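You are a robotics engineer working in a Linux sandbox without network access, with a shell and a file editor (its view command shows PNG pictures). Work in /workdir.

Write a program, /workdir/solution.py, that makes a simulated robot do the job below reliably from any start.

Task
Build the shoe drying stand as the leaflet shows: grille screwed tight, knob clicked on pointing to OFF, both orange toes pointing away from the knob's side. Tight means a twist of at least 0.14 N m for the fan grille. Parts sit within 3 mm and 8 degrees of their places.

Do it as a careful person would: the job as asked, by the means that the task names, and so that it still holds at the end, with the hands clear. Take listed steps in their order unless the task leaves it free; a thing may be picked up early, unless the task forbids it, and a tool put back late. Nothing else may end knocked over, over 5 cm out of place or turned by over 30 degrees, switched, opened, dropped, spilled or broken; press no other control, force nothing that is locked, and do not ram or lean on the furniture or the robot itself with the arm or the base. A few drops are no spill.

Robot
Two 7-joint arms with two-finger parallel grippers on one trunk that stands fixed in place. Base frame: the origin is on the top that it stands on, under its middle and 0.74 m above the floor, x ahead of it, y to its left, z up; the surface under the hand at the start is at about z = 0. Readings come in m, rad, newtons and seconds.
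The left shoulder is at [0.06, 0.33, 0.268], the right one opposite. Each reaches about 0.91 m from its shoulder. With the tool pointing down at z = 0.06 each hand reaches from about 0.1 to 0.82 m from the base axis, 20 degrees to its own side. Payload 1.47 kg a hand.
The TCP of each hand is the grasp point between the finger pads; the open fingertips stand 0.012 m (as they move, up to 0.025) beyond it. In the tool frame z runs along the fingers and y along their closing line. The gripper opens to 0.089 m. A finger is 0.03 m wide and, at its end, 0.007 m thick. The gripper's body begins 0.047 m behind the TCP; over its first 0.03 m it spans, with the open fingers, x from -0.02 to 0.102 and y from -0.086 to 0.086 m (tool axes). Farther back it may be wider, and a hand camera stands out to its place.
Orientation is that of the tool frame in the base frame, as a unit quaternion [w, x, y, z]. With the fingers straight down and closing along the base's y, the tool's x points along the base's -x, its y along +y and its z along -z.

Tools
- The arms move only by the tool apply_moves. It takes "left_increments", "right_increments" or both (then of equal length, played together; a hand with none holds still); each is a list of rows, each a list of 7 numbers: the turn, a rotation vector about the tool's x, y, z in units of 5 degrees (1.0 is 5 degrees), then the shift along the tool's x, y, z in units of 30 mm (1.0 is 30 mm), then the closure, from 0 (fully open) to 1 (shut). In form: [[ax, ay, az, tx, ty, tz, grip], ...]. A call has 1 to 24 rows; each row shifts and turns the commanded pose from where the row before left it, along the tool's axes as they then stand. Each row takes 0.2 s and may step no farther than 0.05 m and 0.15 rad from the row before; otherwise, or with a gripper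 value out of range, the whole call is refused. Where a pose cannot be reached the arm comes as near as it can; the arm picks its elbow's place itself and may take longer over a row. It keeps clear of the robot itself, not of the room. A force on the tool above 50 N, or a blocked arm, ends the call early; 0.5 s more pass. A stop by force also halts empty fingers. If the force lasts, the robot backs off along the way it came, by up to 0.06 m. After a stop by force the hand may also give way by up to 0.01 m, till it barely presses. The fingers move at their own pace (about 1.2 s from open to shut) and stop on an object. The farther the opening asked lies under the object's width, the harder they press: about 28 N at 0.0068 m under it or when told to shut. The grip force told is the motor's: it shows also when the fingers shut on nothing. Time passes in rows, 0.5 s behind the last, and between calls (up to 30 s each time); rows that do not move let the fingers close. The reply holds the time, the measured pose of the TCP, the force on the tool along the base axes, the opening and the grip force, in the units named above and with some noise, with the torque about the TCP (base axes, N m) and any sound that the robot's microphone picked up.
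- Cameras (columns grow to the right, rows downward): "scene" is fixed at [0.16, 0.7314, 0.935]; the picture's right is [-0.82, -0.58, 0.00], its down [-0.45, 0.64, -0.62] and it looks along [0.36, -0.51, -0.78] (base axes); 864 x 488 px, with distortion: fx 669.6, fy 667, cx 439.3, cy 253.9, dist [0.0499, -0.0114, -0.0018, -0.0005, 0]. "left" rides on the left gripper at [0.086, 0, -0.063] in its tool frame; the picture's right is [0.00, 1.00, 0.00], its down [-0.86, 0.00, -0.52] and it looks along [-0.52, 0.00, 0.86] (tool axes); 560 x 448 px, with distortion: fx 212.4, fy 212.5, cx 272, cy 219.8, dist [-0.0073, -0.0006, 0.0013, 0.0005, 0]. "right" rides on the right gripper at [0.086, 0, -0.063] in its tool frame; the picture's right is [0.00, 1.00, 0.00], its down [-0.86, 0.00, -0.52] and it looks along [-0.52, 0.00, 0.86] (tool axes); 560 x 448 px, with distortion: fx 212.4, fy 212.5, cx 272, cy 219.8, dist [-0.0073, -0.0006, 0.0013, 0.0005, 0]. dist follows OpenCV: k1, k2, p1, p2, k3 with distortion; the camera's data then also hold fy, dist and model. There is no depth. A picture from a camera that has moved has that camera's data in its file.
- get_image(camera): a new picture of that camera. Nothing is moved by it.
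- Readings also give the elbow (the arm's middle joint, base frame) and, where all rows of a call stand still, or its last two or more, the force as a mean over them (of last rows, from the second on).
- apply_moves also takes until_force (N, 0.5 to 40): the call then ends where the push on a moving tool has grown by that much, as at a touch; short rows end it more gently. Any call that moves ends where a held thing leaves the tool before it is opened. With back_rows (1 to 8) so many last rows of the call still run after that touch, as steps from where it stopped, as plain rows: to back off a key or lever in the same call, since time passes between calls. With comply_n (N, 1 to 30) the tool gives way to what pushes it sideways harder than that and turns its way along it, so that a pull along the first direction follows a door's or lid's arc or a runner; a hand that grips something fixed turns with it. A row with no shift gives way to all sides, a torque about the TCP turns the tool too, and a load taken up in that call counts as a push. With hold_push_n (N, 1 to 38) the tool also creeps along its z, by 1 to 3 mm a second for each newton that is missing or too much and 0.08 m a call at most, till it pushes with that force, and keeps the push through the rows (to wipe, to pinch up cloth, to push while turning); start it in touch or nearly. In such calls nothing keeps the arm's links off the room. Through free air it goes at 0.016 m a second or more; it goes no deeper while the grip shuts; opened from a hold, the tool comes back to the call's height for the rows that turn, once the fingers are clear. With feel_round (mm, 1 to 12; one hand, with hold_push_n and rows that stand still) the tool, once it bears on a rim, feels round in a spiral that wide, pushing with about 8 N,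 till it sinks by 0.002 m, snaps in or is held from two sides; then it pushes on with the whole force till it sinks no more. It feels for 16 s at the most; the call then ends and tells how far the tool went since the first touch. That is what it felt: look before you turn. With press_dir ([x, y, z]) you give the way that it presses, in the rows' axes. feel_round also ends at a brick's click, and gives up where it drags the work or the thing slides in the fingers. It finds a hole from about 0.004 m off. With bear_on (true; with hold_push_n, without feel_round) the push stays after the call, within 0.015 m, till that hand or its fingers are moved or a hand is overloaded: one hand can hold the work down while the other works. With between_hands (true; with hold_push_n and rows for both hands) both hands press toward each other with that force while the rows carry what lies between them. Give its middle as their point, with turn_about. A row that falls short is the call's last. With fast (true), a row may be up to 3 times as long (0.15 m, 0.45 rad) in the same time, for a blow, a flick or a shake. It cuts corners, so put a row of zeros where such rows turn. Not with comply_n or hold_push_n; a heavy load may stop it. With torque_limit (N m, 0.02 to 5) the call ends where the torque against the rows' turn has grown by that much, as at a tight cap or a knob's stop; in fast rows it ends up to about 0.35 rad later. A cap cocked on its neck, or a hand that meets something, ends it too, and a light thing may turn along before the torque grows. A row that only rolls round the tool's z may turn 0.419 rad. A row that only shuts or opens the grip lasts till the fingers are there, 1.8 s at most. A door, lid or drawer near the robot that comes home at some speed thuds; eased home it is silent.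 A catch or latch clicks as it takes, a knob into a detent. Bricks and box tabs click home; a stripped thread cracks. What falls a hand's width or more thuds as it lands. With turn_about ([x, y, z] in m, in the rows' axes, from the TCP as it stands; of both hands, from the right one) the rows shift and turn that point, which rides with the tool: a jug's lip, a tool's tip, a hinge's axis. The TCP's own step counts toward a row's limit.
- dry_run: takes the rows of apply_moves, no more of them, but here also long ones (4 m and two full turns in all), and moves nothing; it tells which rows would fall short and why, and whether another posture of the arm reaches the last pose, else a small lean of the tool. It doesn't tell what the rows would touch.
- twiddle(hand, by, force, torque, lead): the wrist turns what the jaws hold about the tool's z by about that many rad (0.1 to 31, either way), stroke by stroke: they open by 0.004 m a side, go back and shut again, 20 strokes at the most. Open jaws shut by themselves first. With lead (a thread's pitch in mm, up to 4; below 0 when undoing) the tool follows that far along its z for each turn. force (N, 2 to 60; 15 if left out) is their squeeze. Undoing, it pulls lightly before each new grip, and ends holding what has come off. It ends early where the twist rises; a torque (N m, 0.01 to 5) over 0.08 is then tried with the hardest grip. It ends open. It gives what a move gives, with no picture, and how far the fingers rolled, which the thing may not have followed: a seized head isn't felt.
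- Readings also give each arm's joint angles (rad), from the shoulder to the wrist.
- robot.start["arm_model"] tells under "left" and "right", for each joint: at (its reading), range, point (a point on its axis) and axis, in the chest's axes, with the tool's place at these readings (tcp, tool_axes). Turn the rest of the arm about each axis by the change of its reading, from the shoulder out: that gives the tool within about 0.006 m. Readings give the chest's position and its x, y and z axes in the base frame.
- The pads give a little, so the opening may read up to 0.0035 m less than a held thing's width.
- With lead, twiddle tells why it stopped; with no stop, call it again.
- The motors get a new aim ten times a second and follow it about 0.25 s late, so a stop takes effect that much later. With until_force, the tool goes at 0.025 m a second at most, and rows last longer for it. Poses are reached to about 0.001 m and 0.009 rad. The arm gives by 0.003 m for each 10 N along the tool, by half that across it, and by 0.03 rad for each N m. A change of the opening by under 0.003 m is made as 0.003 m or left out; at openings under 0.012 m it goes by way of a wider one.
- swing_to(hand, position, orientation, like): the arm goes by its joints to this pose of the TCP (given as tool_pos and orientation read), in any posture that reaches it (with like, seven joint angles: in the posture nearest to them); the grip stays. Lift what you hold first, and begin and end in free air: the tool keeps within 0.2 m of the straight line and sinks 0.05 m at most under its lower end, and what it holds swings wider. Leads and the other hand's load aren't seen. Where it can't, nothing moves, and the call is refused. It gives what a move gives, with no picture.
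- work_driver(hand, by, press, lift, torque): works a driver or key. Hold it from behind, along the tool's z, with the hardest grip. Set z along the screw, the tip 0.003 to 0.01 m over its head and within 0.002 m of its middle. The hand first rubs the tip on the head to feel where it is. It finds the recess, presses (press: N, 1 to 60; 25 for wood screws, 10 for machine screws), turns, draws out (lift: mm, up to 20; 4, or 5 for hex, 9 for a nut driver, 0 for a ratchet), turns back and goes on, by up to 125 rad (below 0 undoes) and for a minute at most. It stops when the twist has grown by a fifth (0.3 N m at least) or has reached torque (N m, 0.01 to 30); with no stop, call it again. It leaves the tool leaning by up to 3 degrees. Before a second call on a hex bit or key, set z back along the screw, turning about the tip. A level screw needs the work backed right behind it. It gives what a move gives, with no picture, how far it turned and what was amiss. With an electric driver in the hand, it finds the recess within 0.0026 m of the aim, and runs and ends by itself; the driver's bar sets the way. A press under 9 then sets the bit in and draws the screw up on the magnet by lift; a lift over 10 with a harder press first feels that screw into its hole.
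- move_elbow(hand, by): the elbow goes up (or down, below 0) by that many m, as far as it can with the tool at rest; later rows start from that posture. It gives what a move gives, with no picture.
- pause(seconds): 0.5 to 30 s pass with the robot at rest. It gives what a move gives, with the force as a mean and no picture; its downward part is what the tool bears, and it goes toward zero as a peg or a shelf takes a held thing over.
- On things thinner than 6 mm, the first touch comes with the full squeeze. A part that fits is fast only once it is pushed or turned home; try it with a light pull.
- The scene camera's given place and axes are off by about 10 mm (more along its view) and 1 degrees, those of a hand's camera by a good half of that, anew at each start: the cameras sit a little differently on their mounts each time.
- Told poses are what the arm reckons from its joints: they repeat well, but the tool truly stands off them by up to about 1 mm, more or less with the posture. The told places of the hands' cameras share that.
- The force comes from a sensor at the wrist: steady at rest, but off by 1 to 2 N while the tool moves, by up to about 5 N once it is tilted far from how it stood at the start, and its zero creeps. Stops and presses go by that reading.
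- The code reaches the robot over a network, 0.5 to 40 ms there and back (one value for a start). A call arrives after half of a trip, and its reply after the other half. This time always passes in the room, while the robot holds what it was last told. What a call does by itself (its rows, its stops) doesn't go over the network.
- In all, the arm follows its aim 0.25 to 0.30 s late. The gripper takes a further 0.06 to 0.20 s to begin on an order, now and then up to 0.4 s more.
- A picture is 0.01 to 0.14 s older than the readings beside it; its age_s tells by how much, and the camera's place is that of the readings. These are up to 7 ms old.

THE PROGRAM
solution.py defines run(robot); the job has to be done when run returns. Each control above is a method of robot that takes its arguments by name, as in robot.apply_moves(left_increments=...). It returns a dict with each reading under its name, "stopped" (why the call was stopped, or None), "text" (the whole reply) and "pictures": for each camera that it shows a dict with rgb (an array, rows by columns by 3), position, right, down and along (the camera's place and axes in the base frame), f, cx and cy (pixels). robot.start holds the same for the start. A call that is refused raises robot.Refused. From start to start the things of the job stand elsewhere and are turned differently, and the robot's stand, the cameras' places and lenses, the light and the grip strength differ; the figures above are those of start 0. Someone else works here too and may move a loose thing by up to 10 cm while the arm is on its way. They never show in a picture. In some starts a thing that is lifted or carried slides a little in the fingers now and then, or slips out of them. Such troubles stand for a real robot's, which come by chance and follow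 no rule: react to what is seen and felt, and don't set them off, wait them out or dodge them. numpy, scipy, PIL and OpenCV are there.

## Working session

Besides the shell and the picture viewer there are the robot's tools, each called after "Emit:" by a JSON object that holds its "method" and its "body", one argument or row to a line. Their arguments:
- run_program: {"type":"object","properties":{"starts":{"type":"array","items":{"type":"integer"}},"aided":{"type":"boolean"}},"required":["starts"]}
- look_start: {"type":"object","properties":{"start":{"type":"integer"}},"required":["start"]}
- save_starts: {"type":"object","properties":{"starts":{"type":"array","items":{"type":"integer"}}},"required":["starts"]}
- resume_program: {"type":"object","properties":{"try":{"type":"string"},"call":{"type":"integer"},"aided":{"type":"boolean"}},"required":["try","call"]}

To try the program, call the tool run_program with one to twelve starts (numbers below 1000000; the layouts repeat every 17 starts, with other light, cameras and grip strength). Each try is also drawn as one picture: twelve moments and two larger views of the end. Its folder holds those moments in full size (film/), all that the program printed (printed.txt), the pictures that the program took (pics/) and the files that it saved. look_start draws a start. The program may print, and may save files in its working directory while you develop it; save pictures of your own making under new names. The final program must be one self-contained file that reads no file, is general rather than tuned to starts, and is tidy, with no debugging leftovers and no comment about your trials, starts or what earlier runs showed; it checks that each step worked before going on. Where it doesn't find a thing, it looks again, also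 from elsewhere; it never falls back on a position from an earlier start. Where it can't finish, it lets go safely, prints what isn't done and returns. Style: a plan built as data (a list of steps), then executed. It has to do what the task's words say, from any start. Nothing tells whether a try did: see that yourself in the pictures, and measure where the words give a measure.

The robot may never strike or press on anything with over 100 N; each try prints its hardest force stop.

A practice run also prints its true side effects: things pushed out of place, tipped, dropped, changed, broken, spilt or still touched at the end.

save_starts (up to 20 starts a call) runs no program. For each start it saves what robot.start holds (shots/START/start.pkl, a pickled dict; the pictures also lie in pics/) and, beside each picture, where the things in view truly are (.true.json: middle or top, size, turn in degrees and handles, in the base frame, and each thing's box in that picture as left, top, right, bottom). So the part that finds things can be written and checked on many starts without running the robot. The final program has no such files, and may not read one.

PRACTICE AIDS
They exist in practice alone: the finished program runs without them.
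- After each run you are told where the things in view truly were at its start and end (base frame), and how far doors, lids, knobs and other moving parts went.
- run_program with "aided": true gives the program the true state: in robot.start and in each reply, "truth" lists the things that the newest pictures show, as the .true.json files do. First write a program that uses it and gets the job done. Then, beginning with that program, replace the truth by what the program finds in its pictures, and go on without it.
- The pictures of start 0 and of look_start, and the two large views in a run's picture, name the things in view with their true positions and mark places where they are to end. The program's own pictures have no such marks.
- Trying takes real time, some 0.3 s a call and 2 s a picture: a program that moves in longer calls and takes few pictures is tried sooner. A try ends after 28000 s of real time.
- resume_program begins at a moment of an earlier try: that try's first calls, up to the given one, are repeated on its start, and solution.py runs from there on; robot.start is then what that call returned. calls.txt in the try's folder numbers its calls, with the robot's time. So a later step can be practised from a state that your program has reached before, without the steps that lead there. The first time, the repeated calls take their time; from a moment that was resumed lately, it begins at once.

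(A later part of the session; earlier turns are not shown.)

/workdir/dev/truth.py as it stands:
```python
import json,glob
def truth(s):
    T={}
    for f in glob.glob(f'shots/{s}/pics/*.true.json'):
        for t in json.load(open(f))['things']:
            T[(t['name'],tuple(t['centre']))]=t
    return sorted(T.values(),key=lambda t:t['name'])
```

```bash
cd /workdir && cat src/g_watch.py src/h_build.py
```

```text
# ---------------------------------------------------------------- keeping track of things

IN_SEAT = np.array([0.001, 0.001, 0.01, 0, 0, 0.1])
SURVEY = [(0.40, -25, 0.34, -150), (0.40, -15, 0.34, -90), (0.38, -15, 0.34, -10), (0.40, -35, 0.34, 60),
          (0.44, -35, 0.34, 145), (0.56, -35, 0.33, 100), (0.56, -30, 0.33, -140)]     # for the left arm
PARKED = (0.3, 65, 0.36)


class Watcher:
    """Moves the arms about, takes pictures and keeps the scene up to date."""

    def __init__(self, robot):
        readings = dict(robot.start)
        self.arms = [Arm(robot, hand, readings) for hand in HANDS]
        self.cameras = {arm: Camera() for arm in self.arms}
        self.scene = Scene(self.arms)
        self.hold = None        # how a thing is held just now
        self.suspect = None     # a place that has to be looked at before the work goes on

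    def way(self, arm, start, goal, hold):
        cloud = hold.cloud if hold else arm.cloud(arm.opening)
        legs = route(arm, start, goal, cloud, Relief(self.scene.obstacles(hold and hold.thing)))
        if legs is None:
            raise Trouble(f"no free way for the {arm.hand} arm")
        return legs

    def steer(self, arm, goal):
        for leg in self.way(arm, arm.here, goal, self.hold if self.hold and self.hold.arm is arm else None):
            arm.follow(leg)

    def park(self, arm):
        radius, azimuth, height = PARKED
        goal = np.array([radius, arm.side * azimuth, height, 0, 0, np.clip(arm.here[ROLL], -120, 120)])
        if gap(arm.pose, arm.poses(goal))[0] > 0.02:
            self.steer(arm, goal)

    def make_room_for(self, arm):
        for other in self.arms:
            if other is not arm:
                self.park(other)

    def look(self, arm):
        return View(arm.command("get_image", camera=arm.hand)["pictures"][arm.hand], arm, self.cameras[arm])

    def look_from(self, arm, stations):
        """A picture from each station, or from as near to it as the arm gets."""
        self.make_room_for(arm)
        views = []
        for station in stations:
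            with contextlib.suppress(Trouble):
                self.steer(arm, station)
            views.append(self.look(arm))
        return views

    def look_at(self, place, height=0.2):
        """Pictures of a place from all round."""
        arm = min(self.arms, key=lambda arm: upright_at(arm, place)[RADIUS])
        rolls = np.array([-135, -45, 45, 135]) * (1 if arm.here[ROLL] < 0 else -1)
        stations = upright_at(arm, place * [1, 1, 0] + [0, 0, height]) + np.outer(rolls, np.eye(6)[ROLL])
        stations[:, [RADIUS, AZIMUTH]] = stations[:, [RADIUS, AZIMUTH]].clip([0.28, -80], [1, 80])
        relief = Relief(self.scene.obstacles())
        for _ in range(7):
            cramped = relief.margins_kept(arm, stations, arm.cloud(arm.opening)) < len(MARGINS)
            stations = arm.within_reach(stations, 0.025 * cramped)
        return self.look_from(arm, stations)

    def survey(self):
        """Pictures of the whole table with both cameras."""
        views = []
        for arm in self.arms:
            new = self.look_from(arm, [np.array([radius, arm.side * azimuth, height, 0, 0, arm.side * roll])
                                       for radius, azimuth, height, roll in SURVEY])
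            self.cameras[arm].table_colour = np.median([view.rgb[:220:4, ::4] for view in new], axis=(0, 1, 2))
            views += new
        return views

    def review(self, things, views):
        """Fit the things anew where the pictures show them well; those that are not there count as lost."""
        for thing in things:
            others, trial = self.scene.known(thing), Thing(thing.kind, thing.pose)
            shown = best_views(trial, views, others, 5)
            if shown:
                fit([trial], shown, others, (7, 5, 3, 2))
                share, count = support(trial, shown, others)
                if count > 50 and share > (0.45 if thing.lost else 0.3):
                    self.scene.move(thing, trial.pose)
                elif count > 50:
                    thing.lost = True

    def review_near(self, place, view):
        """Make sure that all round a place still stands as it is known."""
        near = [part for part in self.scene.loose if np.linalg.norm((part.middle - place)[:2]) < 0.16
                and not (self.hold and self.hold.thing is part)]
        if beside(self.scene.base.pose, place) < 0.12:
            near.insert(0, self.scene.base)
        self.review(near, [view])
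        for thing in self.scene.lost:
            self.suspect = thing.middle
            raise Trouble(f"the {thing.kind.name} is not where it was")

    def find_base(self, views, calibrate):
        seed = Volume(views, [], WORK_AREA, 0.008).likely_poses(BASE, np.eye(4), 1)[0][1]
        trial = settle(Thing(BASE, seed), views, [])[0]
        fit([trial], views, [], (12, 10, 8, 6, 4), calibrate=calibrate)
        trial = settle(trial, views, [])[0]
        fit([trial], views, [], (6, 4, 3, 2.5), calibrate=calibrate)
        if support(trial, views, [])[0] > 0.35:
            self.scene.move(self.scene.base, trial.pose)

    def find_lost(self, views, toppled):
        for kind in [LEAFLET, *PARTS]:
            lost = [thing for thing in self.scene.lost if thing.kind is kind]
            if lost:
                rests = kind.rests if toppled and kind is not LEAFLET else [np.eye(4)]
                for thing, found in zip(lost, search(kind, len(lost), rests, views, self.scene.known(), WORK_AREA)):
                    self.scene.move(thing, found.pose)

    def get_bearings(self):
        """Find everything for the first time, and learn from it how the cameras sit on the hands."""
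        scene, views = self.scene, self.survey()
        self.find_base(views, calibrate=True)
        if scene.base.lost:
            raise Trouble("the base is not to be seen")
        for _ in range(2):
            self.find_lost(views, toppled=False)
            fit(scene.known(scene.leaflet), views, scene.known(), (3, 2.5, 2), calibrate=True)
        scene.map_table(views)

    def update(self, views):
        scene = self.scene
        self.review([scene.base], views)
        if scene.base.lost:
            self.find_base(views, calibrate=False)
        self.review([part for part in scene.parts if part not in scene.seated.values()], views)
        self.find_lost(views, toppled=True)

    def take_stock(self):
        """Know where everything is: look where the last trouble arose, then all over, then closely all over."""
        if self.scene.table is None:
            self.get_bearings()
        if self.suspect is not None:
            self.update(self.look_at(self.suspect))
            self.suspect = None
        if self.scene.lost:
            self.update(self.survey())
        for place in block((0.35, 0.65), (0.4, 0.13, -0.13, -0.4), [0]):
            if self.scene.lost:
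                self.update(self.look_at(place))
        for thing in self.scene.lost:
            raise Trouble(f"the {thing.kind.name} is not to be seen")

    def gauge(self, part, seat, views):
        """Find how a part sits in its seat; tell by how much it stands too high, or inf if it is not rightly in."""
        home, others = seat.pose(self.scene.base), self.scene.known(part)
        yaw, period = heading(inverse(home) @ part.pose), part.kind.period
        square = home @ turn("z", round(yaw / period) * period if period else yaw)
        trials = [Thing(part.kind, shift(z=height * MM) @ square) for height in np.linspace(0, seat.entry, 4)]
        for trial in trials:
            fit([trial], views, others, (5, 3, 2), doubt=IN_SEAT)
        shares = [support(trial, views, others)[0] for trial in trials]
        part.pose, part.lost = trials[np.argmax(shares)].pose, max(shares) < 0.3
        error = inverse(square) @ part.pose
        rightly_in = np.hypot(*error[:2, 3]) < 0.003 and (abs(heading(error)) < 6 or not period)
        return error[2, 3] if rightly_in and not part.lost else np.inf


# ---------------------------------------------------------------- the work

IN_FINGERS = np.array([0.0005, 0, 0.01, 0, 0.3, 0])
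TIGHT = 0.22            # N m, with a margin over what the task asks


class Builder(Watcher):
    """The steps of the job. Each does only what is still missing, so that it can be run again after trouble."""

    def __init__(self, robot):
        super().__init__(robot)
        self.planner = Planner(self.arms, self.scene)

    def lower(self, arm, tool):
        """Go down to a pose on which nothing should be touched."""
        arm.follow(arm.leg(arm.here, arm.polar(tool), 0.01), until_force=6)

    def rise(self, arm, height):
        arm.follow(arm.leg(arm.here, arm.within_reach(arm.here, height), 0.02))

    def rehearse(self, hold, move):
        """Make sure by a dry run that the arm gets to the hold, and on to the end of the move."""
        arm, legs, start = hold.arm, [], hold.arm.here
        for stage, load in [(hold, None), (move, hold)][:2 if move else 1]:
            legs += [*self.way(arm, start, stage.hover, load), arm.polar(stage.tool)[None]]
            start = arm.within_reach(arm.polar(stage.tool), 0.02)
            if not arm.could_follow(legs):
                self.planner.shun(arm, stage.tool)
                raise Trouble(f"the {arm.hand} arm would be in the robot's own way")

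    def approach(self, hold, opening):
        """Look at a thing from just above; give the pose in which to take it."""
        arm, thing, planned = hold.arm, hold.thing, hold.thing.pose
        self.suspect = thing.middle
        self.steer(arm, hold.hover)
        arm.set_opening(opening)
        self.review_near(hold.tool[:3, 3], self.look(arm))
        if thing.upright and not thing.kind.period:
            tool = shift(*(thing.pose - planned)[:3, 3]) @ hold.tool
        else:
            tool = thing.pose @ inverse(planned) @ hold.tool
        if gap(tool, hold.tool)[0] > 0.008:
            raise Trouble(f"the {thing.kind.name} has moved")
        return tool

    def take(self, hold, move=None):
        """Grip a thing and see how it sits between the fingers."""
        arm, thing = hold.arm, hold.thing
        self.make_room_for(arm)
        self.rehearse(hold, move)
        tool = self.approach(hold, hold.opening)
        try:
            self.lower(arm, tool)
            arm.set_opening(0)
            if abs(arm.opening - hold.width) > 0.004:
                raise Trouble(f"the fingers did not shut rightly on the {thing.kind.name}")
        except Trouble:
            arm.set_opening(hold.opening)
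            self.planner.shun(arm, tool)
            raise
        self.hold = hold
        if thing.upright and thing is not self.scene.base:
            squared = inverse(thing.pose) @ arm.pose @ hold.grip
            round_pinch = thing.kind.pinches[0][0] == "round"
            thing.pose = thing.pose @ shift(*squared[:2, 3]) @ turn("z", 0 if round_pinch else heading(squared))
            fit([thing], [self.look(arm)], self.scene.known(thing), (6, 4, 3, 2),
                doubt=np.array([0.002, 0.002, 0, 0, 0, 0.1 * (thing.kind is KNOB)]))
            hold.grip = inverse(arm.pose) @ thing.pose

    def regauge(self, view):
        """See whether the held part has slid in the fingers."""
        hold, arm, part = self.hold, self.hold.arm, self.hold.thing
        part.pose = arm.pose @ hold.grip
        slid = Thing(part.kind, part.pose)
        fit([slid], [view], [], (12, 9, 6, 4, 3, 2), doubt=IN_FINGERS, pivot=arm.pose @ shift(z=0.014))
        before, after = (view.project(apply(thing.pose, part.kind.shape.points))[0] for thing in (part, slid))
        gain = support(slid, [view], [])[0] - support(part, [view], [])[0]
        if np.linalg.norm(after - before, axis=1).mean() > 1.5 and gain > 0.1:
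            part.pose, hold.grip = slid.pose, inverse(arm.pose) @ slid.pose

    def carry(self, move):
        """Bring the held part over its goal, and look at both."""
        hold, arm = self.hold, self.hold.arm
        self.rise(arm, 0.02)
        self.steer(arm, move.hover)
        if abs(arm.opening - hold.width) > 0.004:
            raise Trouble(f"the {hold.thing.kind.name} slipped out")
        view = self.look(arm)
        self.regauge(view)
        self.review_near(move.goal[:3, 3], view)
        return view

    def let_go(self, opening):
        arm, part = self.hold.arm, self.hold.thing
        part.pose = arm.pose @ self.hold.grip
        arm.set_opening(opening)
        self.hold, self.suspect = None, part.middle
        self.rise(arm, part.top - apply(arm.pose, arm.cloud(opening))[:, 2].min() + HOVER)

    def set_down(self, move):
        """Stand the held part on the table."""
        arm, part = self.hold.arm, self.hold.thing
        self.carry(move)
        self.lower(arm, shift(z=0.008) @ move.tool)
        arm.go(shift(z=-0.004) @ move.tool, 0.002, until_force=3)
        self.let_go(self.hold.opening)
        part.pose = shift(*(part.pose - move.goal)[:2, 3]) @ move.goal
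        self.review_near(part.middle, self.look(arm))
        self.suspect = None

    def restage(self, part, keep_clear=()):
        """Bring a part to a better place; if it is hemmed in, then a neighbour."""
        for candidate in sorted(self.scene.loose, key=lambda other: np.linalg.norm(other.middle - part.middle))[:4]:
            move = self.planner.restaging(candidate, keep_clear)
            if move:
                self.take(move.hold, move)
                return self.set_down(move)
        raise Trouble(f"there is no way to take the {part.kind.name}")

    def insert(self, move):
        """Lower the held part into its seat, feel for the seat if it meets the rim, and push it home."""
        arm, part, seat, scene = self.hold.arm, self.hold.thing, move.seat, self.scene
        in_base = inverse(scene.base.pose) @ move.goal
        view = self.carry(move)
        move.goal = scene.base.pose @ in_base
        if seat.on:
            below = scene.seated[seat.on]
            fit([below], [view], scene.known(below), (4, 3, 2), doubt=np.array([0.001, 0.001, 0, 0, 0, 0]))
            move.goal[:2, 3] = below.pose[:2, 3]

        def stands_high():
            return (arm.pose - move.tool)[2, 3] > (seat.proud + 4) * MM

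        arm.sounds = ""
        self.lower(arm, shift(z=(seat.entry + 6) * MM) @ move.tool)
        arm.go(shift(z=(seat.proud - 1) * MM) @ move.tool, 0.002, until_force=6)
        if seat is not GRILLE_SEAT:
            arm.stand(14 if stands_high() else 5, hold_push_n=10, comply_n=2)
            if stands_high():
                arm.stand(3, hold_push_n=14, feel_round=4)
                arm.stand(8, hold_push_n=16, comply_n=2)
        if stands_high():
            self.planner.shun(arm, move.tool)
            raise Trouble(f"the {seat.name} does not go in")
        self.let_go(self.hold.width + (0.006 if seat is FAN_SEAT else 0.012))
        view = self.look(arm)
        self.review([scene.base], [view])
        if self.gauge(part, seat, [view]) > (seat.proud + 2.5) * MM:
            raise Trouble(f"the {seat.name} does not sit rightly")
        scene.seated[seat], self.suspect = part, None

    # The steps

    def free_hands(self):
        """After trouble, set down what is still held."""
        if self.hold is None:
            return
        hold, arm, thing = self.hold, self.hold.arm, self.hold.thing
        if thing is self.scene.base or abs(arm.opening - hold.width) > 0.004:
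            arm.set_opening(hold.opening)
            self.hold, thing.lost, self.suspect = None, True, arm.pose[:3, 3]
            return
        thing.pose = arm.pose @ hold.grip
        hold.tool = arm.pose
        moves = self.planner.puttings([hold], self.scene.obstacles(thing))
        if not moves:
            raise Trouble(f"there is no place for the {thing.kind.name}")
        self.set_down(moves[0])

    def draw_base_near(self):
        base = self.scene.base
        for _ in range(20):
            if self.planner.seats_in_reach(np.zeros((1, 3)))[0] > 0.002:
                return
            offset, in_lane = self.planner.lane()
            if in_lane:
                self.restage(in_lane[0], [Thing(BASE, shift(*offset * share) @ base.pose) for share in (0.5, 1)])
                continue
            length = np.linalg.norm(offset)
            move = self.planner.dragging(offset * min(length + 0.008, 0.1) / length)
            if move is None:
                raise Trouble("there is no way to draw the base near")
            self.drag(move)
        raise Trouble("the base is not within reach")

    def drag(self, move):
        arm, base = move.hold.arm, self.scene.base
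        offset = (move.goal - base.pose)[:3, 3]
        self.take(move.hold)
        arm.go(shift(*offset) @ arm.pose, 0.006, until_force=35)
        self.scene.move(base, shift(*((arm.pose @ move.hold.grip) - base.pose)[:2, 3]) @ base.pose)
        arm.set_opening(FULL_OPENING)
        self.hold = None
        self.rise(arm, 0.1)
        view = self.look(arm)
        self.scene.move(base, settle(base, [view], self.scene.known(base))[0].pose)
        self.review_near(base.middle, view)
        self.suspect = None

    def open_seats(self, kind):
        return [seat for seat in SEATS if seat.kind is kind and seat not in self.scene.seated]

    def lay_out(self):
        """Fetch the parts that will be hard to get at once the stand has grown."""
        scene = self.scene
        for part in scene.loose:
            seats = self.open_seats(part.kind)
            built = [Thing(seat.kind, seat.pose(scene.base)) for seat in SEATS[:SEATS.index(seats[-1])]]
            move = self.planner.mounting(part, seats[-1:], scene.obstacles(*scene.loose) + built) or (
                self.planner.mounting(part, seats[:-1], scene.obstacles(*scene.loose) + [
                    thing for thing in built if thing.kind is not part.kind]))
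            if move is None or move.hold.cost > 1.5:
                self.restage(part)

    def mount(self, *seats):
        for _ in range(6 * len(seats)):
            waiting = [seat for seat in seats if seat not in self.scene.seated]
            if not waiting:
                return
            parts = [part for part in self.scene.loose if part.kind is waiting[0].kind]
            moves = [self.planner.mounting(part, waiting, self.scene.obstacles(part)) for part in parts]
            if any(moves):
                move = min(filter(None, moves), key=lambda move: move.cost)
                self.take(move.hold, move)
                self.insert(move)
            else:
                self.restage(parts[0])
        raise Trouble(f"the {seats[0].name} can't be brought to its seat")

    def screw_tight(self, seat):
        if seat in self.scene.fastened:
            return
        part = self.scene.seated[seat]
        holds = self.planner.holds(part, Relief(self.scene.obstacles(part)), plain=True)
        if not holds:
            raise Trouble(f"there is no way to take the {seat.name}")
        hold, arm = holds[0], holds[0].arm
        self.take(hold)
        self.hold = None
        arm.play([[0, 0, 2, 0, 0, 0, 1]] * 8, hold_push_n=6, comply_n=3, torque_limit=TIGHT)
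        for _ in range(3):
            stopped = arm.command("twiddle", hand=arm.hand, by=15, force=20, torque=TIGHT, lead=3)["stopped"] or ""
            if "torque" in stopped:
                break
        arm.set_opening(hold.opening)
        self.rise(arm, 0.045)
        if "torque" not in stopped or self.gauge(part, seat, [self.look(arm)]) > 0.0025:
            raise Trouble(f"the {seat.name} is not screwed down")
        self.scene.fastened.add(seat)
        self.suspect = None

    def click_home(self, seat):
        if seat in self.scene.fastened:
            return
        part, base = self.scene.seated[seat], self.scene.base
        relief = Relief(self.scene.obstacles(part))
        hold = min(self.planner.holds(part, relief, plain=True), key=lambda hold: hold.cost, default=None)
        if hold is None:
            raise Trouble(f"there is no way to press the {seat.name}")
        arm = hold.arm
        self.make_room_for(arm)
        self.approach(hold, 0)
        home = frame(hold.tool[:3, :3], apply(seat.pose(base), [0, 0, part.kind.shape.points[:, 2].max()]))
        home = home @ shift(z=-fingertip(0) * MM)
        self.lower(arm, shift(z=0.008) @ home)
        arm.go(home, 0.002, until_force=4)
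        for force in (15, 24, 31, 38):
            if "snap" not in arm.sounds:
                arm.stand(6, hold_push_n=force, comply_n=3)
        clicked = "snap" in arm.sounds or (arm.pose - home)[2, 3] < 0.001
        arm.go(shift(z=0.004) @ arm.pose)
        arm.set_opening(0.04)
        self.rise(arm, HOVER)
        if not clicked or self.gauge(part, seat, [self.look(arm)]) > 0.002:
            raise Trouble(f"the {seat.name} has not clicked home")
        self.scene.fastened.add(seat)
        self.suspect = None

    def inspect(self):
        """Look at the stand from all round; what does not sit rightly has to be mounted anew."""
        scene = self.scene
        views = self.look_at(scene.base.middle, height=0.3)
        self.review([scene.base], views)
        for seat in [seat for seat in SEATS if seat is not FAN_SEAT]:
            if self.gauge(scene.seated[seat], seat, views) > 0.003:
                self.suspect = scene.seated.pop(seat).middle
                raise Trouble(f"the {seat.name} does not sit rightly")

    def stand_clear(self):
        for arm in self.arms:
            self.park(arm)


@dataclass
class Step:
    aim: str
    action: callable
    seats: list = ()


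PLAN = [
    Step("have both hands free", Builder.free_hands),
    Step("find the base and all parts", Builder.take_stock),
    Step("have the base within reach", Builder.draw_base_near),
    Step("lay out the parts that are hard to get at", Builder.lay_out),
    Step("put the fan wheel on its pin", Builder.mount, [FAN_SEAT]),
    Step("set the grille on the housing", Builder.mount, [GRILLE_SEAT]),
    Step("screw the grille tight", Builder.screw_tight, [GRILLE_SEAT]),
    Step("set the knob on its shaft, pointing to OFF", Builder.mount, [KNOB_SEAT]),
    Step("click the knob on", Builder.click_home, [KNOB_SEAT]),
    Step("put the filter in its slot", Builder.mount, [FILTER_SEAT]),
    Step("put the long ducts on the base", Builder.mount, REAR_SEATS + FRONT_SEATS),
    Step("put the short ducts on the rear long ducts", Builder.mount, SHORT_SEATS),
    Step("put the nozzles on the short ducts, toes away from the knob's side", Builder.mount, NOZZLE_SEATS),
    Step("put the paddles on the front long ducts", Builder.mount, PADDLE_SEATS),
    Step("check the stand", Builder.inspect),
    Step("take the hands away", Builder.stand_clear),
]
TRIES_PER_STEP = 8


def run(robot):
    builder, setbacks, number = Builder(robot), collections.Counter(), 0
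    while number < len(PLAN):
        step = PLAN[number]
        try:
            step.action(builder, *step.seats)
            number += 1
        except (Trouble, robot.Refused) as trouble:
            print(f"Trouble at '{step.aim}': {trouble}")
            progress = number, len(builder.scene.seated)
            setbacks[progress] += 1
            if setbacks[progress] >= TRIES_PER_STEP:
                print("Not done:", "; ".join(step.aim for step in PLAN[number:]))
                return
            number = 0
    print("The stand is built.")
```

```bash
cd /workdir && cat dev/tail.py dev/build.sh dev/sub.py dev/lib.py; ls runs
```

```text
import pickle as _pk, time as _time, traceback as _tb
_run = run
_T = []
def _tr(*a): _T.append(' '.join(str(x) for x in a))
_NAMES={'base':'drying stand base','long duct':'long air duct','short duct':'short air duct','nozzle':'shoe nozzle','paddle':'glove paddle','filter':'odor filter','knob':'timer knob','grille':'fan grille','fan wheel':'fan wheel'}
class _Rec:
    def __init__(s, robot): s.r=robot; s.start=robot.start; s.Refused=robot.Refused; s.log=[]; s.truth=[]; s.pics=0
    def strip(s,r):
        r=dict(r); r['pictures']={c:{k:v for k,v in p.items() if k!='rgb'} for c,p in r.get('pictures',{}).items()}; return r
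    def __getattr__(s, name):
        f=getattr(s.r,name)
        def call(**kw):
            try: r=f(**kw)
            except s.r.Refused as e: s.log.append((name,kw,str(e))); _tr('  REFUSED',name,e); raise
            s.log.append((name,kw,s.strip(r)))
            if name=='get_image': s.truth=r.get('truth',[]); s.pics+=1
            h=kw.get('hand') or ('left' if 'left_increments' in kw else 'right')
            opts={k:v for k,v in kw.items() if not k.endswith('increments') and k!='hand'}
            extra=[l[:130].replace('the force on the tool changed by as much as was asked; the commanded pose now','force').split(' lies ')[0] for l in r['text'].split('\n') if l and not l.startswith(('clock','left_','right_','chest','truth','left joints','right joints','every row'))]
            if name=='dry_run':
                if extra: _tr('    dry',*extra[:1])
            elif name!='get_image' and (extra or set(opts)-{'until_force'}):
                _tr(f"    #{len(s.log)} {h[0]} {opts} z={r[h+'_tool_pos'][2]} F={r[h+'_ft_force']} M={r[h+'_torque']} w={r[h+'_opening']}",*extra)
            return r
        return call
def _err(th):
    c=[t for t in _rec.truth if t['name']==_NAMES.get(th.kind.name)]
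    if not c: return ''
    P=apply(th.pose,np.vstack(th.kind.shape.solids)); L=np.vstack(th.kind.shape.solids); m=apply(th.pose,(L.min(0)+L.max(0))/2)
    t=min(c,key=lambda t:np.linalg.norm(np.array(t['centre'])-m))
    return f"err={((m-t['centre'])*1000).round(1)} yaw={round(wrap(heading(th.pose)-t['yaw'],th.kind.period),1) if th.kind.period else 0} tilt={t.get('tilt')}"
def _hook(cls,name,before=None,after=None):
    f=getattr(cls,name)
    def g(s,*a,**k):
        if before: before(s,*a)
        r=f(s,*a,**k)
        if after: after(s,r,*a)
        return r
    setattr(cls,name,g)
_support=support
def support(thing,views,blockers):
    r=_support(thing,views,blockers); import sys
    c=sys._getframe(1).f_code.co_name
    if c=='review' and (r[0]>.42 or r[1]<50): pass
    elif c in('review','carry','regauge') : _tr(f"      {c} {thing.kind.name} p{_rec.pics} n{len(views)} {r[0]:.2f}/{r[1]}",_err(thing))
    return r
_hook(Builder,'take',lambda s,h,*a:_tr(f"TAKE #{len(_rec.log)} t={h.arm.readings['clock']} {h.thing.kind.name} {h.arm.hand} {h.arm.polar(h.tool).round(2)} cost {h.cost:.1f}"),lambda s,r,h,*a:_tr('    held',f"p{_rec.pics} w={h.arm.opening}",_err(h.thing),'grip',(h.grip[:3,3]*1000).round(1)))
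_hook(Builder,'insert',lambda s,m:_tr(f"  INSERT {m.seat.name} {m.hold.arm.polar(m.tool).round(2)} home z={m.tool[2,3]:.4f}"))
_hook(Builder,'set_down',lambda s,m:_tr(f"  SETDOWN {m.hold.arm.polar(m.tool).round(2)}"))
_hook(Watcher,'gauge',None,lambda s,r,p,seat,v:_tr(f"    gauge {seat.name} p{_rec.pics} {r*1000:.1f} sup={_support(p,v,s.scene.known(p))[0]:.2f}",_err(p)))
_hook(Watcher,'look_at',lambda s,p,*a:_tr('LOOK AT',np.round(p,2)))
_hook(Watcher,'survey',lambda s:_tr('SURVEY'))
_init=Trouble.__init__
def _i(s,*a): _tr('!!! TROUBLE',f'#{len(_rec.log)} p{_rec.pics}',*a); _init(s,*a)
Trouble.__init__=_i
def run(robot):
    global _rec
    np.set_printoptions(suppress=True,linewidth=200)
    _rec=_Rec(robot); t=_time.process_time()
    try: _run(_rec)
    except Exception: print(_tb.format_exc()[-900:]); _tr(_tb.format_exc())
    finally:
        print(f'cpu {_time.process_time()-t:.0f}s calls {len(_rec.log)} pics {_rec.pics}')
        _pk.dump((_rec.strip(robot.start),_rec.log),open('rec.pkl','wb')); open('trace.txt','w').write('\n'.join(_T)+'\n')
#!/bin/bash
cd /workdir
if [ "$1" = final ]; then cat src/*.py > solution.py; else cat src/*.py dev/tail.py $1 > solution.py; fi
python -m py_compile solution.py && rm -rf __pycache__ && wc -l solution.py
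def sub(p,*pairs):
    p='/workdir/'+p;s=open(p).read()
    for a,b in pairs:
        assert s.count(a)==1,(p,s.count(a),a)
        s=s.replace(a,b)
    open(p,'w').write(s)
import sys,glob,pickle,json,time,os;sys.path.insert(0,'/workdir/dev')
import u
from truth import truth
for _f in sorted(glob.glob('/workdir/src/*.py')): exec(compile(open(_f).read(),_f,'exec'))
np.set_printoptions(suppress=True,precision=2,linewidth=170)
KIND={'drying stand base':BASE,'long air duct':LONG_DUCT,'short air duct':SHORT_DUCT,'shoe nozzle':NOZZLE,'glove paddle':PADDLE,'odor filter':FILTER,'timer knob':KNOB,'fan grille':GRILLE,'fan wheel':FAN}
def true_things(s):
    return [Thing(KIND[t['name']],shift(*t['centre'][:2])@turn('z',t['yaw'])@shift(0,-0.0145 if t['name']=='shoe nozzle' else 0)) for t in truth(s%17)]
def start_of(s):
    d=glob.glob(f'/workdir/runs/01[012]_start{s}')[0];st=pickle.load(open(d+'/log.pkl','rb'))[0]['start']
    st['pictures']={h:json.load(open(d+f'/pics/000_{h}.json')) for h in HANDS};return st
def load_survey(s,mounts=None):
    d=glob.glob(f'/workdir/runs/01[012]_start{s}')[0];L=pickle.load(open(d+'/log.pkl','rb'));st=start_of(s)
    fs=[f for f in sorted(glob.glob(d+'/pics/*.png')) if not f.split('/')[-1].startswith('000') and 'scene' not in f]
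    C={h:Camera(mounts[h].copy() if mounts else np.eye(4)) for h in HANDS};V=[]
    for f,l in zip(fs,[l for l in L if l['tag']=='view']):
        V.append(View({**l['pic'],'rgb':cv2.imread(f)[:,:,::-1]},Arm(None,l['hand'],{**st,**l['read']}),C[l['hand']]))
    for c in C.values(): c.table_colour=np.median(np.vstack([v.rgb[:220:4,::4].reshape(-1,3) for v in V if v.camera is c]),0)
    return V
def draw(v,things,z=2,g=0.8):
    im=cv2.resize(u.gam(v.rgb.clip(0,255),g),None,fx=z,fy=z,interpolation=cv2.INTER_CUBIC)
    for t in things:
        o,w,p,_=v.evidence(t,things,3)
        for q,oo,ww in zip(v.project(p)[0],o,w): cv2.circle(im,tuple(int(x) for x in (q+.5)*z),1 if z>1 else 0,(0,255,0) if abs(oo)<1 and ww>.1 else (255,0,0),-1)
    return im
def perr(a,b):
    p=a.kind.period;return np.r_[(a.pose[:2,3]-b.pose[:2,3])*1000,wrap(heading(a.pose)-heading(b.pose),p) if p else 0]
002_start13
003_start0
004_start0
005_start0
006_start0
007_start0
008_start0
009_start0
010_start17
010_start24
010_start28
011_start18
011_start19
011_start20
011_start21
011_start22
011_start23
011_start25
012_start26
012_start27
012_start29
012_start30
012_start31
012_start32
012_start33
013_start0
014_start0
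```

```bash
cd /workdir && cat runs/014_start0/trace.txt | cut -c1-260 | head -150
```

```text
SURVEY
TAKE #38 t=61.7 fan wheel left [ 0.36 12.81  0.05 -0.   -0.   17.19] cost 0.0
    held p16 w=0.0133 err=[-1.1  0.9 -0. ] yaw=0 tilt=0 grip [-0.1 -0.  47.5]
  INSERT fan wheel [  0.5  -34.28   0.1   -0.23  -0.01  18.75] home z=0.0995
      regauge fan wheel p17 n1 0.53/98 err=[0.8 1.2 0.5] yaw=0 tilt=0
      regauge fan wheel p17 n1 0.44/97 err=[ 0.3  1.3 -0. ] yaw=0 tilt=0
    #57 l {'hold_push_n': 10, 'comply_n': 2} z=0.0991 F=[-0.2, -0.8, 7.5] M=[0.08, 0.03, -0.02] w=0.0133
    gauge fan wheel p18 -0.4 sup=0.85 err=[-1.   1.  -0.4] yaw=0 tilt=0
TAKE #60 t=105.1 grille left [  0.24 -64.28   0.03  -0.    -0.     4.28] cost 0.2
    held p20 w=0.0593 err=[-1.3  1.7 -0. ] yaw=0 tilt=0 grip [ 0.1  0.4 27.4]
  INSERT grille [  0.5  -34.27   0.1   -0.07   0.09   8.58] home z=0.0984
      regauge grille p21 n1 0.63/684 err=[-1.5  1.  -0.7] yaw=0 tilt=0
      regauge grille p21 n1 0.50/681 err=[-1.7  1.1 -0.3] yaw=0 tilt=0
    gauge grille p22 6.0 sup=0.81 err=[-1.3  0.2 -0. ] yaw=0 tilt=0
TAKE #80 t=126.7 grille left [  0.5  -34.39   0.1   -0.    -0.     4.39] cost 1.2
    held p24 w=0.0597 err=[-1.8  0.2 -0. ] yaw=0 tilt=0 grip [ 0.2  0.8 27.6]
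    #88 l {'hold_push_n': 6, 'comply_n': 3, 'torque_limit': 0.22} z=0.104 F=[1.6, 1.5, 5.2] M=[0.09, 0.06, 0.02] w=0.0597
    #89 l {'by': 15, 'force': 20, 'torque': 0.22, 'lead': 3} z=0.097 F=[0.0, 0.0, 0.1] M=[0.0, 0.0, -0.01] w=0.0737 fingers rolled: 10.647 strokes: 6 stopped: the twist at the wrist rose to the torque asked for
    gauge grille p25 0.9 sup=0.83 err=[-0.5  2.1  0.9] yaw=0 tilt=0
TAKE #92 t=185.3 knob left [  0.33 -39.77   0.03  -0.     0.   -65.23] cost 0.0
    held p27 w=0.0281 err=[-0.   2.3  0. ] yaw=-0.3 tilt=0 grip [-0.3  0.4 30.8]
  INSERT knob [  0.52 -41.81   0.08   0.35  -0.1   38.96] home z=0.0828
      regauge knob p28 n1 0.61/67 err=[-0.5  0.6 -0.2] yaw=-0.5 tilt=0
      regauge knob p28 n1 0.54/69 err=[-0.5  0.6  0.2] yaw=-0.5 tilt=0
    #108 l {'until_force': 6} z=0.0957 F=[-0.4, 0.2, 0.7] M=[-0.01, -0.02, -0.01] w=0.0281 stopped in row 6 (left hand): force
    #109 l {'hold_push_n': 10, 'comply_n': 2} z=0.0951 F=[-1.2, 0.9, 10.6] M=[0.07, 0.01, 0.01] w=0.0281
    #110 l {'hold_push_n': 14, 'feel_round': 4} z=0.0839 F=[-0.5, 0.2, 1.2] M=[0.01, -0.01, 0.01] w=0.0281 the left tool went since the first touch: [0.0014, 0.0025, -0.0116] stopped in row 3 (left hand): it sank and bears again, or is held from two sides; the
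    #111 l {'hold_push_n': 16, 'comply_n': 2} z=0.0836 F=[-2.8, 1.0, 16.7] M=[0.05, 0.03, 0.0] w=0.0281
!!! TROUBLE #113 p28 the left arm did not get there: it fell short
LOOK AT [ 0.45 -0.02  0.06]
TAKE #124 t=239.9 knob left [  0.52 -41.69   0.08  -0.     0.   -18.31] cost 1.2
    held p34 w=0.0281 err=[-1.1  0.9 -1.2] yaw=4.1 tilt=0 grip [-0.1  0.6 30.6]
  INSERT knob [  0.52 -41.69   0.08   0.69   0.89 -17.44] home z=0.0826
      regauge knob p35 n1 0.69/68 err=[-1.   1.6 -0.6] yaw=3.6 tilt=1
      regauge knob p35 n1 0.67/68 err=[-1.1  1.6 -0.6] yaw=3.6 tilt=1
    #142 l {'until_force': 6} z=0.0948 F=[-0.4, 0.2, 0.2] M=[0.01, -0.05, 0.0] w=0.0281 stopped in row 7 (left hand): force
    #143 l {'hold_push_n': 10, 'comply_n': 2} z=0.0948 F=[-0.1, 0.8, 10.1] M=[0.01, -0.02, 0.0] w=0.0281
    #144 l {'hold_push_n': 14, 'feel_round': 4} z=0.083 F=[-0.5, 0.2, 1.7] M=[0.02, -0.04, 0.01] w=0.0281 the left tool went since the first touch: [-0.0022, 0.0015, -0.0116] stopped in row 3 (left hand): it sank and bears again, or is held from two sides; the
    #145 l {'hold_push_n': 16, 'comply_n': 2} z=0.0827 F=[-0.9, 1.5, 15.6] M=[-0.01, -0.02, -0.01] w=0.0281
!!! TROUBLE #147 p35 the left arm did not get there: it fell short
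LOOK AT [ 0.45 -0.02  0.06]
TAKE #158 t=301.9 knob right [ 0.5  38.48  0.08 -0.    0.   -8.48] cost 1.2
    held p41 w=0.0277 err=[-0.2 -0.9 -1.9] yaw=-4.8 tilt=0 grip [-0.3  1.2 31.6]
  INSERT knob [ 0.5  38.56  0.08  2.06 -0.1  -1.51] home z=0.0836
      regauge knob p42 n1 0.66/72 err=[-0.4 -0.6 -1.3] yaw=-5.1 tilt=2
      regauge knob p42 n1 0.65/72 err=[-0.4 -0.7 -1.4] yaw=-5.1 tilt=2
    #174 r {'until_force': 6} z=0.0943 F=[0.4, -0.3, -0.5] M=[0.05, 0.07, 0.0] w=0.0277 stopped in row 7 (right hand): force
    #175 r {'hold_push_n': 10, 'comply_n': 2} z=0.0863 F=[0.0, -1.0, 10.5] M=[0.01, -0.01, 0.01] w=0.0281
    gauge knob p43 1.3 sup=0.65 err=[ 0.8  0.9 -0.7] yaw=-7.5 tilt=0
    #186 r {'hold_push_n': 15, 'comply_n': 3} z=0.0959 F=[-1.6, -2.1, 14.5] M=[-0.05, 0.17, 0.01] w=0.0
    #187 r {'hold_push_n': 24, 'comply_n': 3} z=0.0947 F=[-2.0, -0.9, 21.8] M=[-0.03, 0.18, 0.0] w=0.0 heard: snap
!!! TROUBLE #190 p44 the right arm did not get there: it fell short
LOOK AT [ 0.45 -0.02  0.06]
    gauge knob p50 -0.4 sup=0.75 err=[ 0.5 -0.4 -0.4] yaw=-8.1 tilt=0
TAKE #209 t=370.0 filter left [  0.51 -55.6    0.05  -0.    -0.    34.31] cost 0.0
    held p52 w=0.0122 err=[-1.2  1.5 -0. ] yaw=-0.2 tilt=0 grip [-0.8  0.4 52.5]
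  INSERT filter [  0.47 -26.61   0.1    0.06  -0.1   19.59] home z=0.1045
      regauge filter p53 n1 0.71/67 err=[-1.5  1.  -0.4] yaw=-0.1 tilt=0
      regauge filter p53 n1 0.69/68 err=[-1.4  1.  -0. ] yaw=-0.1 tilt=0
    #227 l {'until_force': 6} z=0.1222 F=[-0.4, 0.4, -0.3] M=[-0.02, -0.07, 0.01] w=0.0122 stopped in row 7 (left hand): force
    #228 l {'hold_push_n': 10, 'comply_n': 2} z=0.1117 F=[-2.5, 1.0, 8.2] M=[0.03, 0.02, 0.03] w=0.0122
    #229 l {'hold_push_n': 14, 'feel_round': 4} z=0.1044 F=[-0.7, 0.0, 0.3] M=[-0.03, -0.02, -0.02] w=0.0122 the left tool went since the first touch: [0.0, 0.0004, -0.0072] stopped in row 3 (left hand): it sank and bears again, or is held from two sides; the 
    #230 l {'hold_push_n': 16, 'comply_n': 2} z=0.1043 F=[-0.6, -0.8, 16.1] M=[0.13, 0.35, 0.01] w=0.0122
!!! TROUBLE #232 p53 the left arm did not get there: it fell short
LOOK AT [0.48 0.12 0.07]
TAKE #241 t=423.4 filter left [  0.47 -26.57   0.1   -0.    -0.    19.5 ] cost 1.2
    held p59 w=0.0122 err=[-1.4  0.1 -0.2] yaw=0.5 tilt=1 grip [-0.3  0.8 52.9]
  INSERT filter [  0.47 -26.56   0.1    0.58  -0.13  19.47] home z=0.1049
      regauge filter p60 n1 0.75/67 err=[-1.3  0.7  0.3] yaw=0.0 tilt=1
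      regauge filter p60 n1 0.72/67 err=[-1.1  0.7  0.2] yaw=0.0 tilt=1
    #257 l {'until_force': 6} z=0.1177 F=[-0.1, -0.5, -0.3] M=[-0.1, -0.06, 0.01] w=0.0122 stopped in row 10 (left hand): force
    #258 l {'hold_push_n': 10, 'comply_n': 2} z=0.1102 F=[-1.9, -0.7, 7.9] M=[-0.05, -0.05, 0.01] w=0.0122
    #259 l {'hold_push_n': 14, 'feel_round': 4} z=0.105 F=[-0.4, -0.1, -0.5] M=[-0.04, -0.05, 0.02] w=0.0122 the left tool went since the first touch: [-0.0002, -0.0001, -0.0053] stopped in row 3 (left hand): it sank and bears again, or is held from two sides;
    #260 l {'hold_push_n': 16, 'comply_n': 2} z=0.1049 F=[0.7, 0.5, 14.9] M=[-0.07, 0.1, 0.0] w=0.0122
!!! TROUBLE #262 p60 the left arm did not get there: it fell short
LOOK AT [0.48 0.12 0.08]
TAKE #271 t=467.5 filter left [  0.47 -26.54   0.1   -0.    -0.    19.88] cost 1.2
    held p66 w=0.0122 err=[-1.6  0.7  0. ] yaw=-0.1 tilt=1 grip [-0.2  0.4 53.2]
  INSERT filter [  0.47 -26.56   0.11  -0.11   0.78  19.52] home z=0.1052
      regauge filter p67 n1 0.72/68 err=[-2.   0.6 -0. ] yaw=-0.1 tilt=1
      regauge filter p67 n1 0.67/70 err=[-1.8  0.6 -0.1] yaw=-0.1 tilt=1
    #287 l {'until_force': 6} z=0.1175 F=[0.9, -0.3, -2.4] M=[-0.09, -0.11, -0.02] w=0.0122 stopped in row 11 (left hand): force
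    #288 l {'hold_push_n': 10, 'comply_n': 2} z=0.1078 F=[-1.3, -0.2, 7.3] M=[-0.06, -0.05, 0.0] w=0.0122
    gauge filter p68 1.5 sup=0.72 err=[-2.5  0.6 -0.6] yaw=0.9 tilt=2
TAKE #291 t=493.0 long duct left [ 0.44  5.83  0.08 -0.   -0.   22.88] cost 0.0
    held p70 w=0.0338 err=[-1.2 -0.4 -0. ] yaw=0.2 tilt=0 grip [-0.   0.7 82.3]
  INSERT front long duct [  0.45 -19.71   0.13   0.1    3.26  12.83] home z=0.1341
      regauge long duct p71 n1 0.65/178 err=[-1.6 -0.2 -0.4] yaw=0.1 tilt=3
      regauge long duct p71 n1 0.59/179 err=[-2.  -0.1 -0.1] yaw=0.1 tilt=3
    #307 l {'until_force': 6} z=0.1517 F=[-0.6, 0.0, 0.5] M=[-0.04, -0.02, -0.01] w=0.0338 stopped in row 4 (left hand): force
    #308 l {'hold_push_n': 10, 'comply_n': 2} z=0.1514 F=[-1.2, 1.2, 10.2] M=[-0.19, -0.08, 0.0] w=0.0338
    #309 l {'hold_push_n': 14, 'feel_round': 4} z=0.1348 F=[-0.5, 0.1, 0.7] M=[-0.06, -0.09, 0.0] w=0.0338 the left tool went since the first touch: [0.0033, -0.0027, -0.0165] stopped in row 3 (left hand): it sank and bears again, or is held from two sides; th
    #310 l {'hold_push_n': 16, 'comply_n': 2} z=0.1345 F=[-1.0, 1.1, 13.7] M=[-0.23, -0.19, -0.01] w=0.0338
    gauge front long duct p72 2.0 sup=0.70 err=[-2.   0.4  0.6] yaw=1.4 tilt=0
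TAKE #313 t=534.4 long duct right [ 0.31 58.99  0.08 -0.    0.   -7.57] cost 0.0
    held p74 w=0.0338 err=[ 0.1 -0.8 -0. ] yaw=0.5 tilt=0 grip [-0.1  1.1 82.3]
  INSERT front long duct [  0.46  32.82   0.13   9.13  -3.51 -39.44] home z=0.1324
      regauge long duct p75 n1 0.61/181 err=[-0.5 -0.4  0.4] yaw=0.3 tilt=10
      regauge long duct p75 n1 0.57/179 err=[-0.9 -0.3  0.1] yaw=0.3 tilt=10
    #330 r {'until_force': 6} z=0.1528 F=[0.1, 0.8, 0.8] M=[-0.04, 0.08, 0.04] w=0.0338 stopped in row 3 (right hand): force
!!! TROUBLE #330 p75 the right arm did not get there: stopped in row 3 (right hand): the force on the tool changed by as much as was asked; the commanded pose now lies on the row's line, as far along as the tool got
  SETDOWN [ 0.38 62.26  0.08 11.4  14.24 52.92]
      regauge long duct p76 n1 0.61/179 err=[1.1 0.  0.4] yaw=0.0 tilt=18
      regauge long duct p76 n1 0.51/180 err=[ 1.  -0.5 -0.4] yaw=0.1 tilt=18
    #337 r {'until_force': 3} z=0.0838 F=[0.0, -0.1, 0.4] M=[-0.03, -0.01, 0.03] w=0.0338 stopped in row 7 (right hand): force
      review long duct p77 n1 0.15/154 err=[12.9  7.9  3. ] yaw=-2.6 tilt=0
!!! TROUBLE #340 p77 the long duct is not where it was
LOOK AT [0.23 0.   0.05]
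      review long duct p81 n4 0.15/491 err=[13.3  6.3  3. ] yaw=-0.7 tilt=0
TAKE #351 t=594.4 long duct right [  0.36  64.85   0.08  -0.     0.   -39.8 ] cost 0.0
    held p83 w=0.0338 err=[-0.2 -1.1 -0. ] yaw=-0.5 tilt=0 grip [-0.8  0.3 82. ]
  INSERT front long duct [  0.46  32.08   0.12 -27.11   9.56 -37.  ] home z=0.1175
      regauge long duct p84 n1 0.65/178 err=[-0.2 -0.3  1.1] yaw=-4.0 tilt=28
      regauge long duct p84 n1 0.58/177 err=[-0.  -0.8  0.3] yaw=-4.0 tilt=28
      review base p84 n1 0.21/283 err=[ 0.7  5.  -4.8] yaw=0.0 tilt=0
!!! TROUBLE #367 p84 the base is not where it was
  SETDOWN [  0.39  64.25   0.08  -8.87  25.67 -66.44]
      regauge long duct p85 n1 0.74/180 err=[-0.4 -0.3  0.4] yaw=1.2 tilt=27
      regauge long duct p85 n1 0.73/177 err=[-0.4 -0.3  0.2] yaw=1.2 tilt=27
!!! TROUBLE #372 p85 the base is not where it was
  SETDOWN [  0.39  63.1    0.08   2.17  26.99 -96.11]
      regauge long duct p86 n1 0.79/179 err=[-0.6 -0.5  0.3] yaw=0.0 tilt=27
      regauge long duct p86 n1 0.78/177 err=[-0.8 -0.5  0.1] yaw=0.0 tilt=27
!!! TROUBLE #377 p86 the base is not where it was
  SETDOWN [  0.39  62.99   0.08   2.66  27.03 -95.57]
      regauge long duct p87 n1 0.75/179 err=[-0.7 -0.2  0.4] yaw=0.3 tilt=27
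      regauge long duct p87 n1 0.76/179 err=[-0.7 -0.2  0.4] yaw=0.3 tilt=27
!!! TROUBLE #382 p87 the base is not where it was
  SETDOWN [  0.39  63.     0.08   2.51  26.84 -95.61]
      regauge long duct p88 n1 0.76/179 err=[-1.2 -0.4 -0. ] yaw=0.3 tilt=26
      regauge long duct p88 n1 0.71/177 err=[-1.4 -0.5 -0.4] yaw=0.3 tilt=26
!!! TROUBLE #386 p88 the base is not where it was
  SETDOWN [  0.39  63.     0.08   2.51  26.84 -95.61]
      regauge long duct p89 n1 0.80/179 err=[-0.6 -0.6  0.7] yaw=0.3 tilt=27
      regauge long duct p89 n1 0.70/179 err=[-0.6 -0.9  0.2] yaw=0.3 tilt=27
!!! TROUBLE #390 p89 the base is not where it was
  SETDOWN [  0.39  63.     0.08   2.5   26.73 -95.62]
      regauge long duct p90 n1 0.74/178 err=[-0.5 -0.6  0.5] yaw=0.3 tilt=27
      regauge long duct p90 n1 0.73/179 err=[-0.5 -0.6  0.5] yaw=0.3 tilt=27
!!! TROUBLE #394 p90 the base is not where it was
  SETDOWN [  0.39  63.     0.08   2.51  26.84 -95.61]
      regauge long duct p91 n1 0.77/179 err=[-0.7 -0.3 -0. ] yaw=0.3 tilt=27
      regauge long duct p91 n1 0.77/178 err=[-0.8 -0.3 -0.1] yaw=0.3 tilt=27
!!! TROUBLE #398 p91 the base is not where it was
```

View /workdir/start0/pics/000_scene.png

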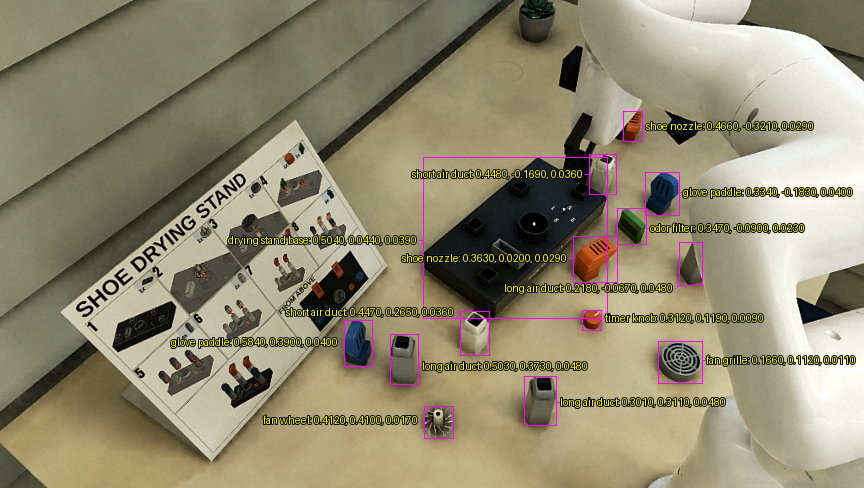

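```bash
cd /workdir && cat > dev/calls.py <<'E'
import sys,pickle,numpy as np
from scipy.spatial.transform import Rotation as R
np.set_printoptions(suppress=True,precision=2,linewidth=200)
st,L=pickle.load(open(sys.argv[1]+'/rec.pkl','rb'))
for i in range(int(sys.argv[2]),int(sys.argv[3])+1):
    n,kw,r=L[i-1]
    if isinstance(r,str): print(i,n,r); continue
    if n=='dry_run': print(i,n); continue
    h=kw.get('hand') or kw.get('camera') or ('left' if 'left_increments' in kw else 'right')
    rows=np.array(kw.get(h+'_increments',[[0]*7]))
    q=r[h+'_orientation'];M=R.from_quat(q[1:]+q[:1]).as_matrix()
    print(i,n[:6],h[0],f"t={r['clock']:.0f}",len(rows),'rot',rows[:,:3].sum(0)*5,'mm',rows[:,3:6].sum(0)*30,{k:v for k,v in kw.items() if 'incr' not in k and k!='camera'},'->',(np.array(r[h+'_tool_pos'])*1000).round(1),'z',np.degrees(M[:2,2]).round(1),'yaw %.1f'%np.degrees(np.arctan2(-M[1,0],-M[0,0])),'F',r[h+'_ft_force'],'w',r[h+'_opening'],'elb',np.array(r[h+'_elbow']).round(2) if len(sys.argv)>4 else '',(r.get('stopped') or '')[:30])
E
python dev/calls.py runs/014_start0 104 114; python dev/calls.py runs/014_start0 183 191; python dev/calls.py runs/014_start0 226 232;python dev/calls.py runs/014_start0 86 94 e; cat runs/014_start0/printed.txt | tail -30 | cut -c1-300; ls runs/014_start0
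```

```text
104 apply_ l t=199 15 rot [   0.31   -0.18 -103.82] mm [164.86 -38.28   0.59] {} -> [450.5 -18.9 148.6] z [0.5 0.2] yaw 177.2 F [-0.3, 0.1, -0.3] w 0.0281 elb  
105 apply_ l t=200 1 rot [-0.03 -0.15  0.1 ] mm [-0.48  0.29 27.8 ] {} -> [450.6 -19.1 121. ] z [0.5 0.1] yaw 177.2 F [0.2, 0.0, -0.7] w 0.0281 elb  
226 apply_ l t=395 2 rot [-0.1   0.03 -0.01] mm [-1.74 -0.01 19.  ] {'until_force': 6} -> [477.  120.9 131.5] z [0.1 0.1] yaw 172.9 F [-0.3, 0.1, -0.1] w 0.0122 elb  
227 apply_ l t=397 15 rot [-0.1   0.01 -0.01] mm [ 0.71  0.39 28.  ] {'until_force': 6} -> [477.3 120.5 122.2] z [0.1 0.1] yaw 172.9 F [-0.4, 0.4, -0.3] w 0.0122 elb  stopped in row 7 (left hand): 
228 apply_ l t=400 14 rot [0. 0. 0.] mm [0. 0. 0.] {'hold_push_n': 10, 'comply_n': 2} -> [477.1 120.7 111.7] z [0.2 0.2] yaw 172.9 F [-2.5, 1.0, 8.2] w 0.0122 elb  
229 apply_ l t=404 3 rot [0. 0. 0.] mm [0. 0. 0.] {'hold_push_n': 14, 'feel_round': 4} -> [477.2 121.1 104.4] z [ 0.2 -0.2] yaw 172.7 F [-0.7, 0.0, 0.3] w 0.0122 elb  stopped in row 3 (left hand): 
230 apply_ l t=406 8 rot [0. 0. 0.] mm [0. 0. 0.] {'hold_push_n': 16, 'comply_n': 2} -> [477.3 121.1 104.3] z [ 0.1 -0.4] yaw 172.7 F [-0.6, -0.8, 16.1] w 0.0122 elb  
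231 apply_ l t=408 1 rot [0. 0. 0.] mm [0. 0. 0.] {} -> [477.2 121.2 104.3] z [ 0.1 -0.4] yaw 172.8 F [-0.6, -0.1, 0.0] w 0.0239 elb  
232 apply_ l t=409 3 rot [ 0. -0. -0.] mm [  0.1    0.26 -43.59] {} -> [474.7 123.3 139.1] z [-0.2  0. ] yaw 172.8 F [-0.5, 0.1, -0.4] w 0.0239 elb  
86 apply_ l t=132 1 rot [0. 0. 0.] mm [0. 0. 0.] {} -> [471.3  49.  104.6] z [0.3 0.2] yaw 150.1 F [-0.1, 3.2, 1.3] w 0.0597 elb [0.3  0.43 0.41] 
Trouble at 'set the knob on its shaft, pointing to OFF': the left arm did not get there: it fell short
Trouble at 'set the knob on its shaft, pointing to OFF': the left arm did not get there: it fell short
Trouble at 'click the knob on': the right arm did not get there: it fell short
Trouble at 'put the filter in its slot': the left arm did not get there: it fell short
Trouble at 'put the filter in its slot': the left arm did not get there: it fell short
Trouble at 'put the long ducts on the base': the right arm did not get there: stopped in row 3 (right hand): the force on the tool changed by as much as was asked; the commanded pose now lies on the row's line, as far along as the tool got
Trouble at 'have both hands free': the long duct is not where it was
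Trouble at 'put the long ducts on the base': the base is not where it was
Trouble at 'have both hands free': the base is not where it was
Trouble at 'have both hands free': the base is not where it was
Trouble at 'have both hands free': the base is not where it was
Trouble at 'have both hands free': the base is not where it was
Trouble at 'have both hands free': the base is not where it was
Trouble at 'have both hands free': the base is not where it was
Trouble at 'have both hands free': the base is not where it was
Not done: have both hands free; find the base and all parts; have the base within reach; lay out the parts that are hard to get at; put the fan wheel on its pin; set the grille on the housing; screw the grille tight; set the knob on its shaft, pointing to OFF; click the knob on; put the filter in it
cpu 23s calls 398 pics 91
calls.txt
film
film.png
pics
printed.txt
rec.pkl
solution.py
trace.txtTraceback (most recent call last):
  File "/workdir/dev/calls.py", line 11, in <module>
    q=r[h+'_orientation'];M=R.from_quat(q[1:]+q[:1]).as_matrix()
      ~^^^^^^^^^^^^^^^^^^
KeyError: 'left_orientation'
Traceback (most recent call last):
  File "/workdir/dev/calls.py", line 11, in <module>
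    q=r[h+'_orientation'];M=R.from_quat(q[1:]+q[:1]).as_matrix()
      ~^^^^^^^^^^^^^^^^^^
KeyError: 'right_orientation'
Traceback (most recent call last):
  File "/workdir/dev/calls.py", line 11, in <module>
    q=r[h+'_orientation'];M=R.from_quat(q[1:]+q[:1]).as_matrix()
      ~^^^^^^^^^^^^^^^^^^
KeyError: 'left_orientation'
```

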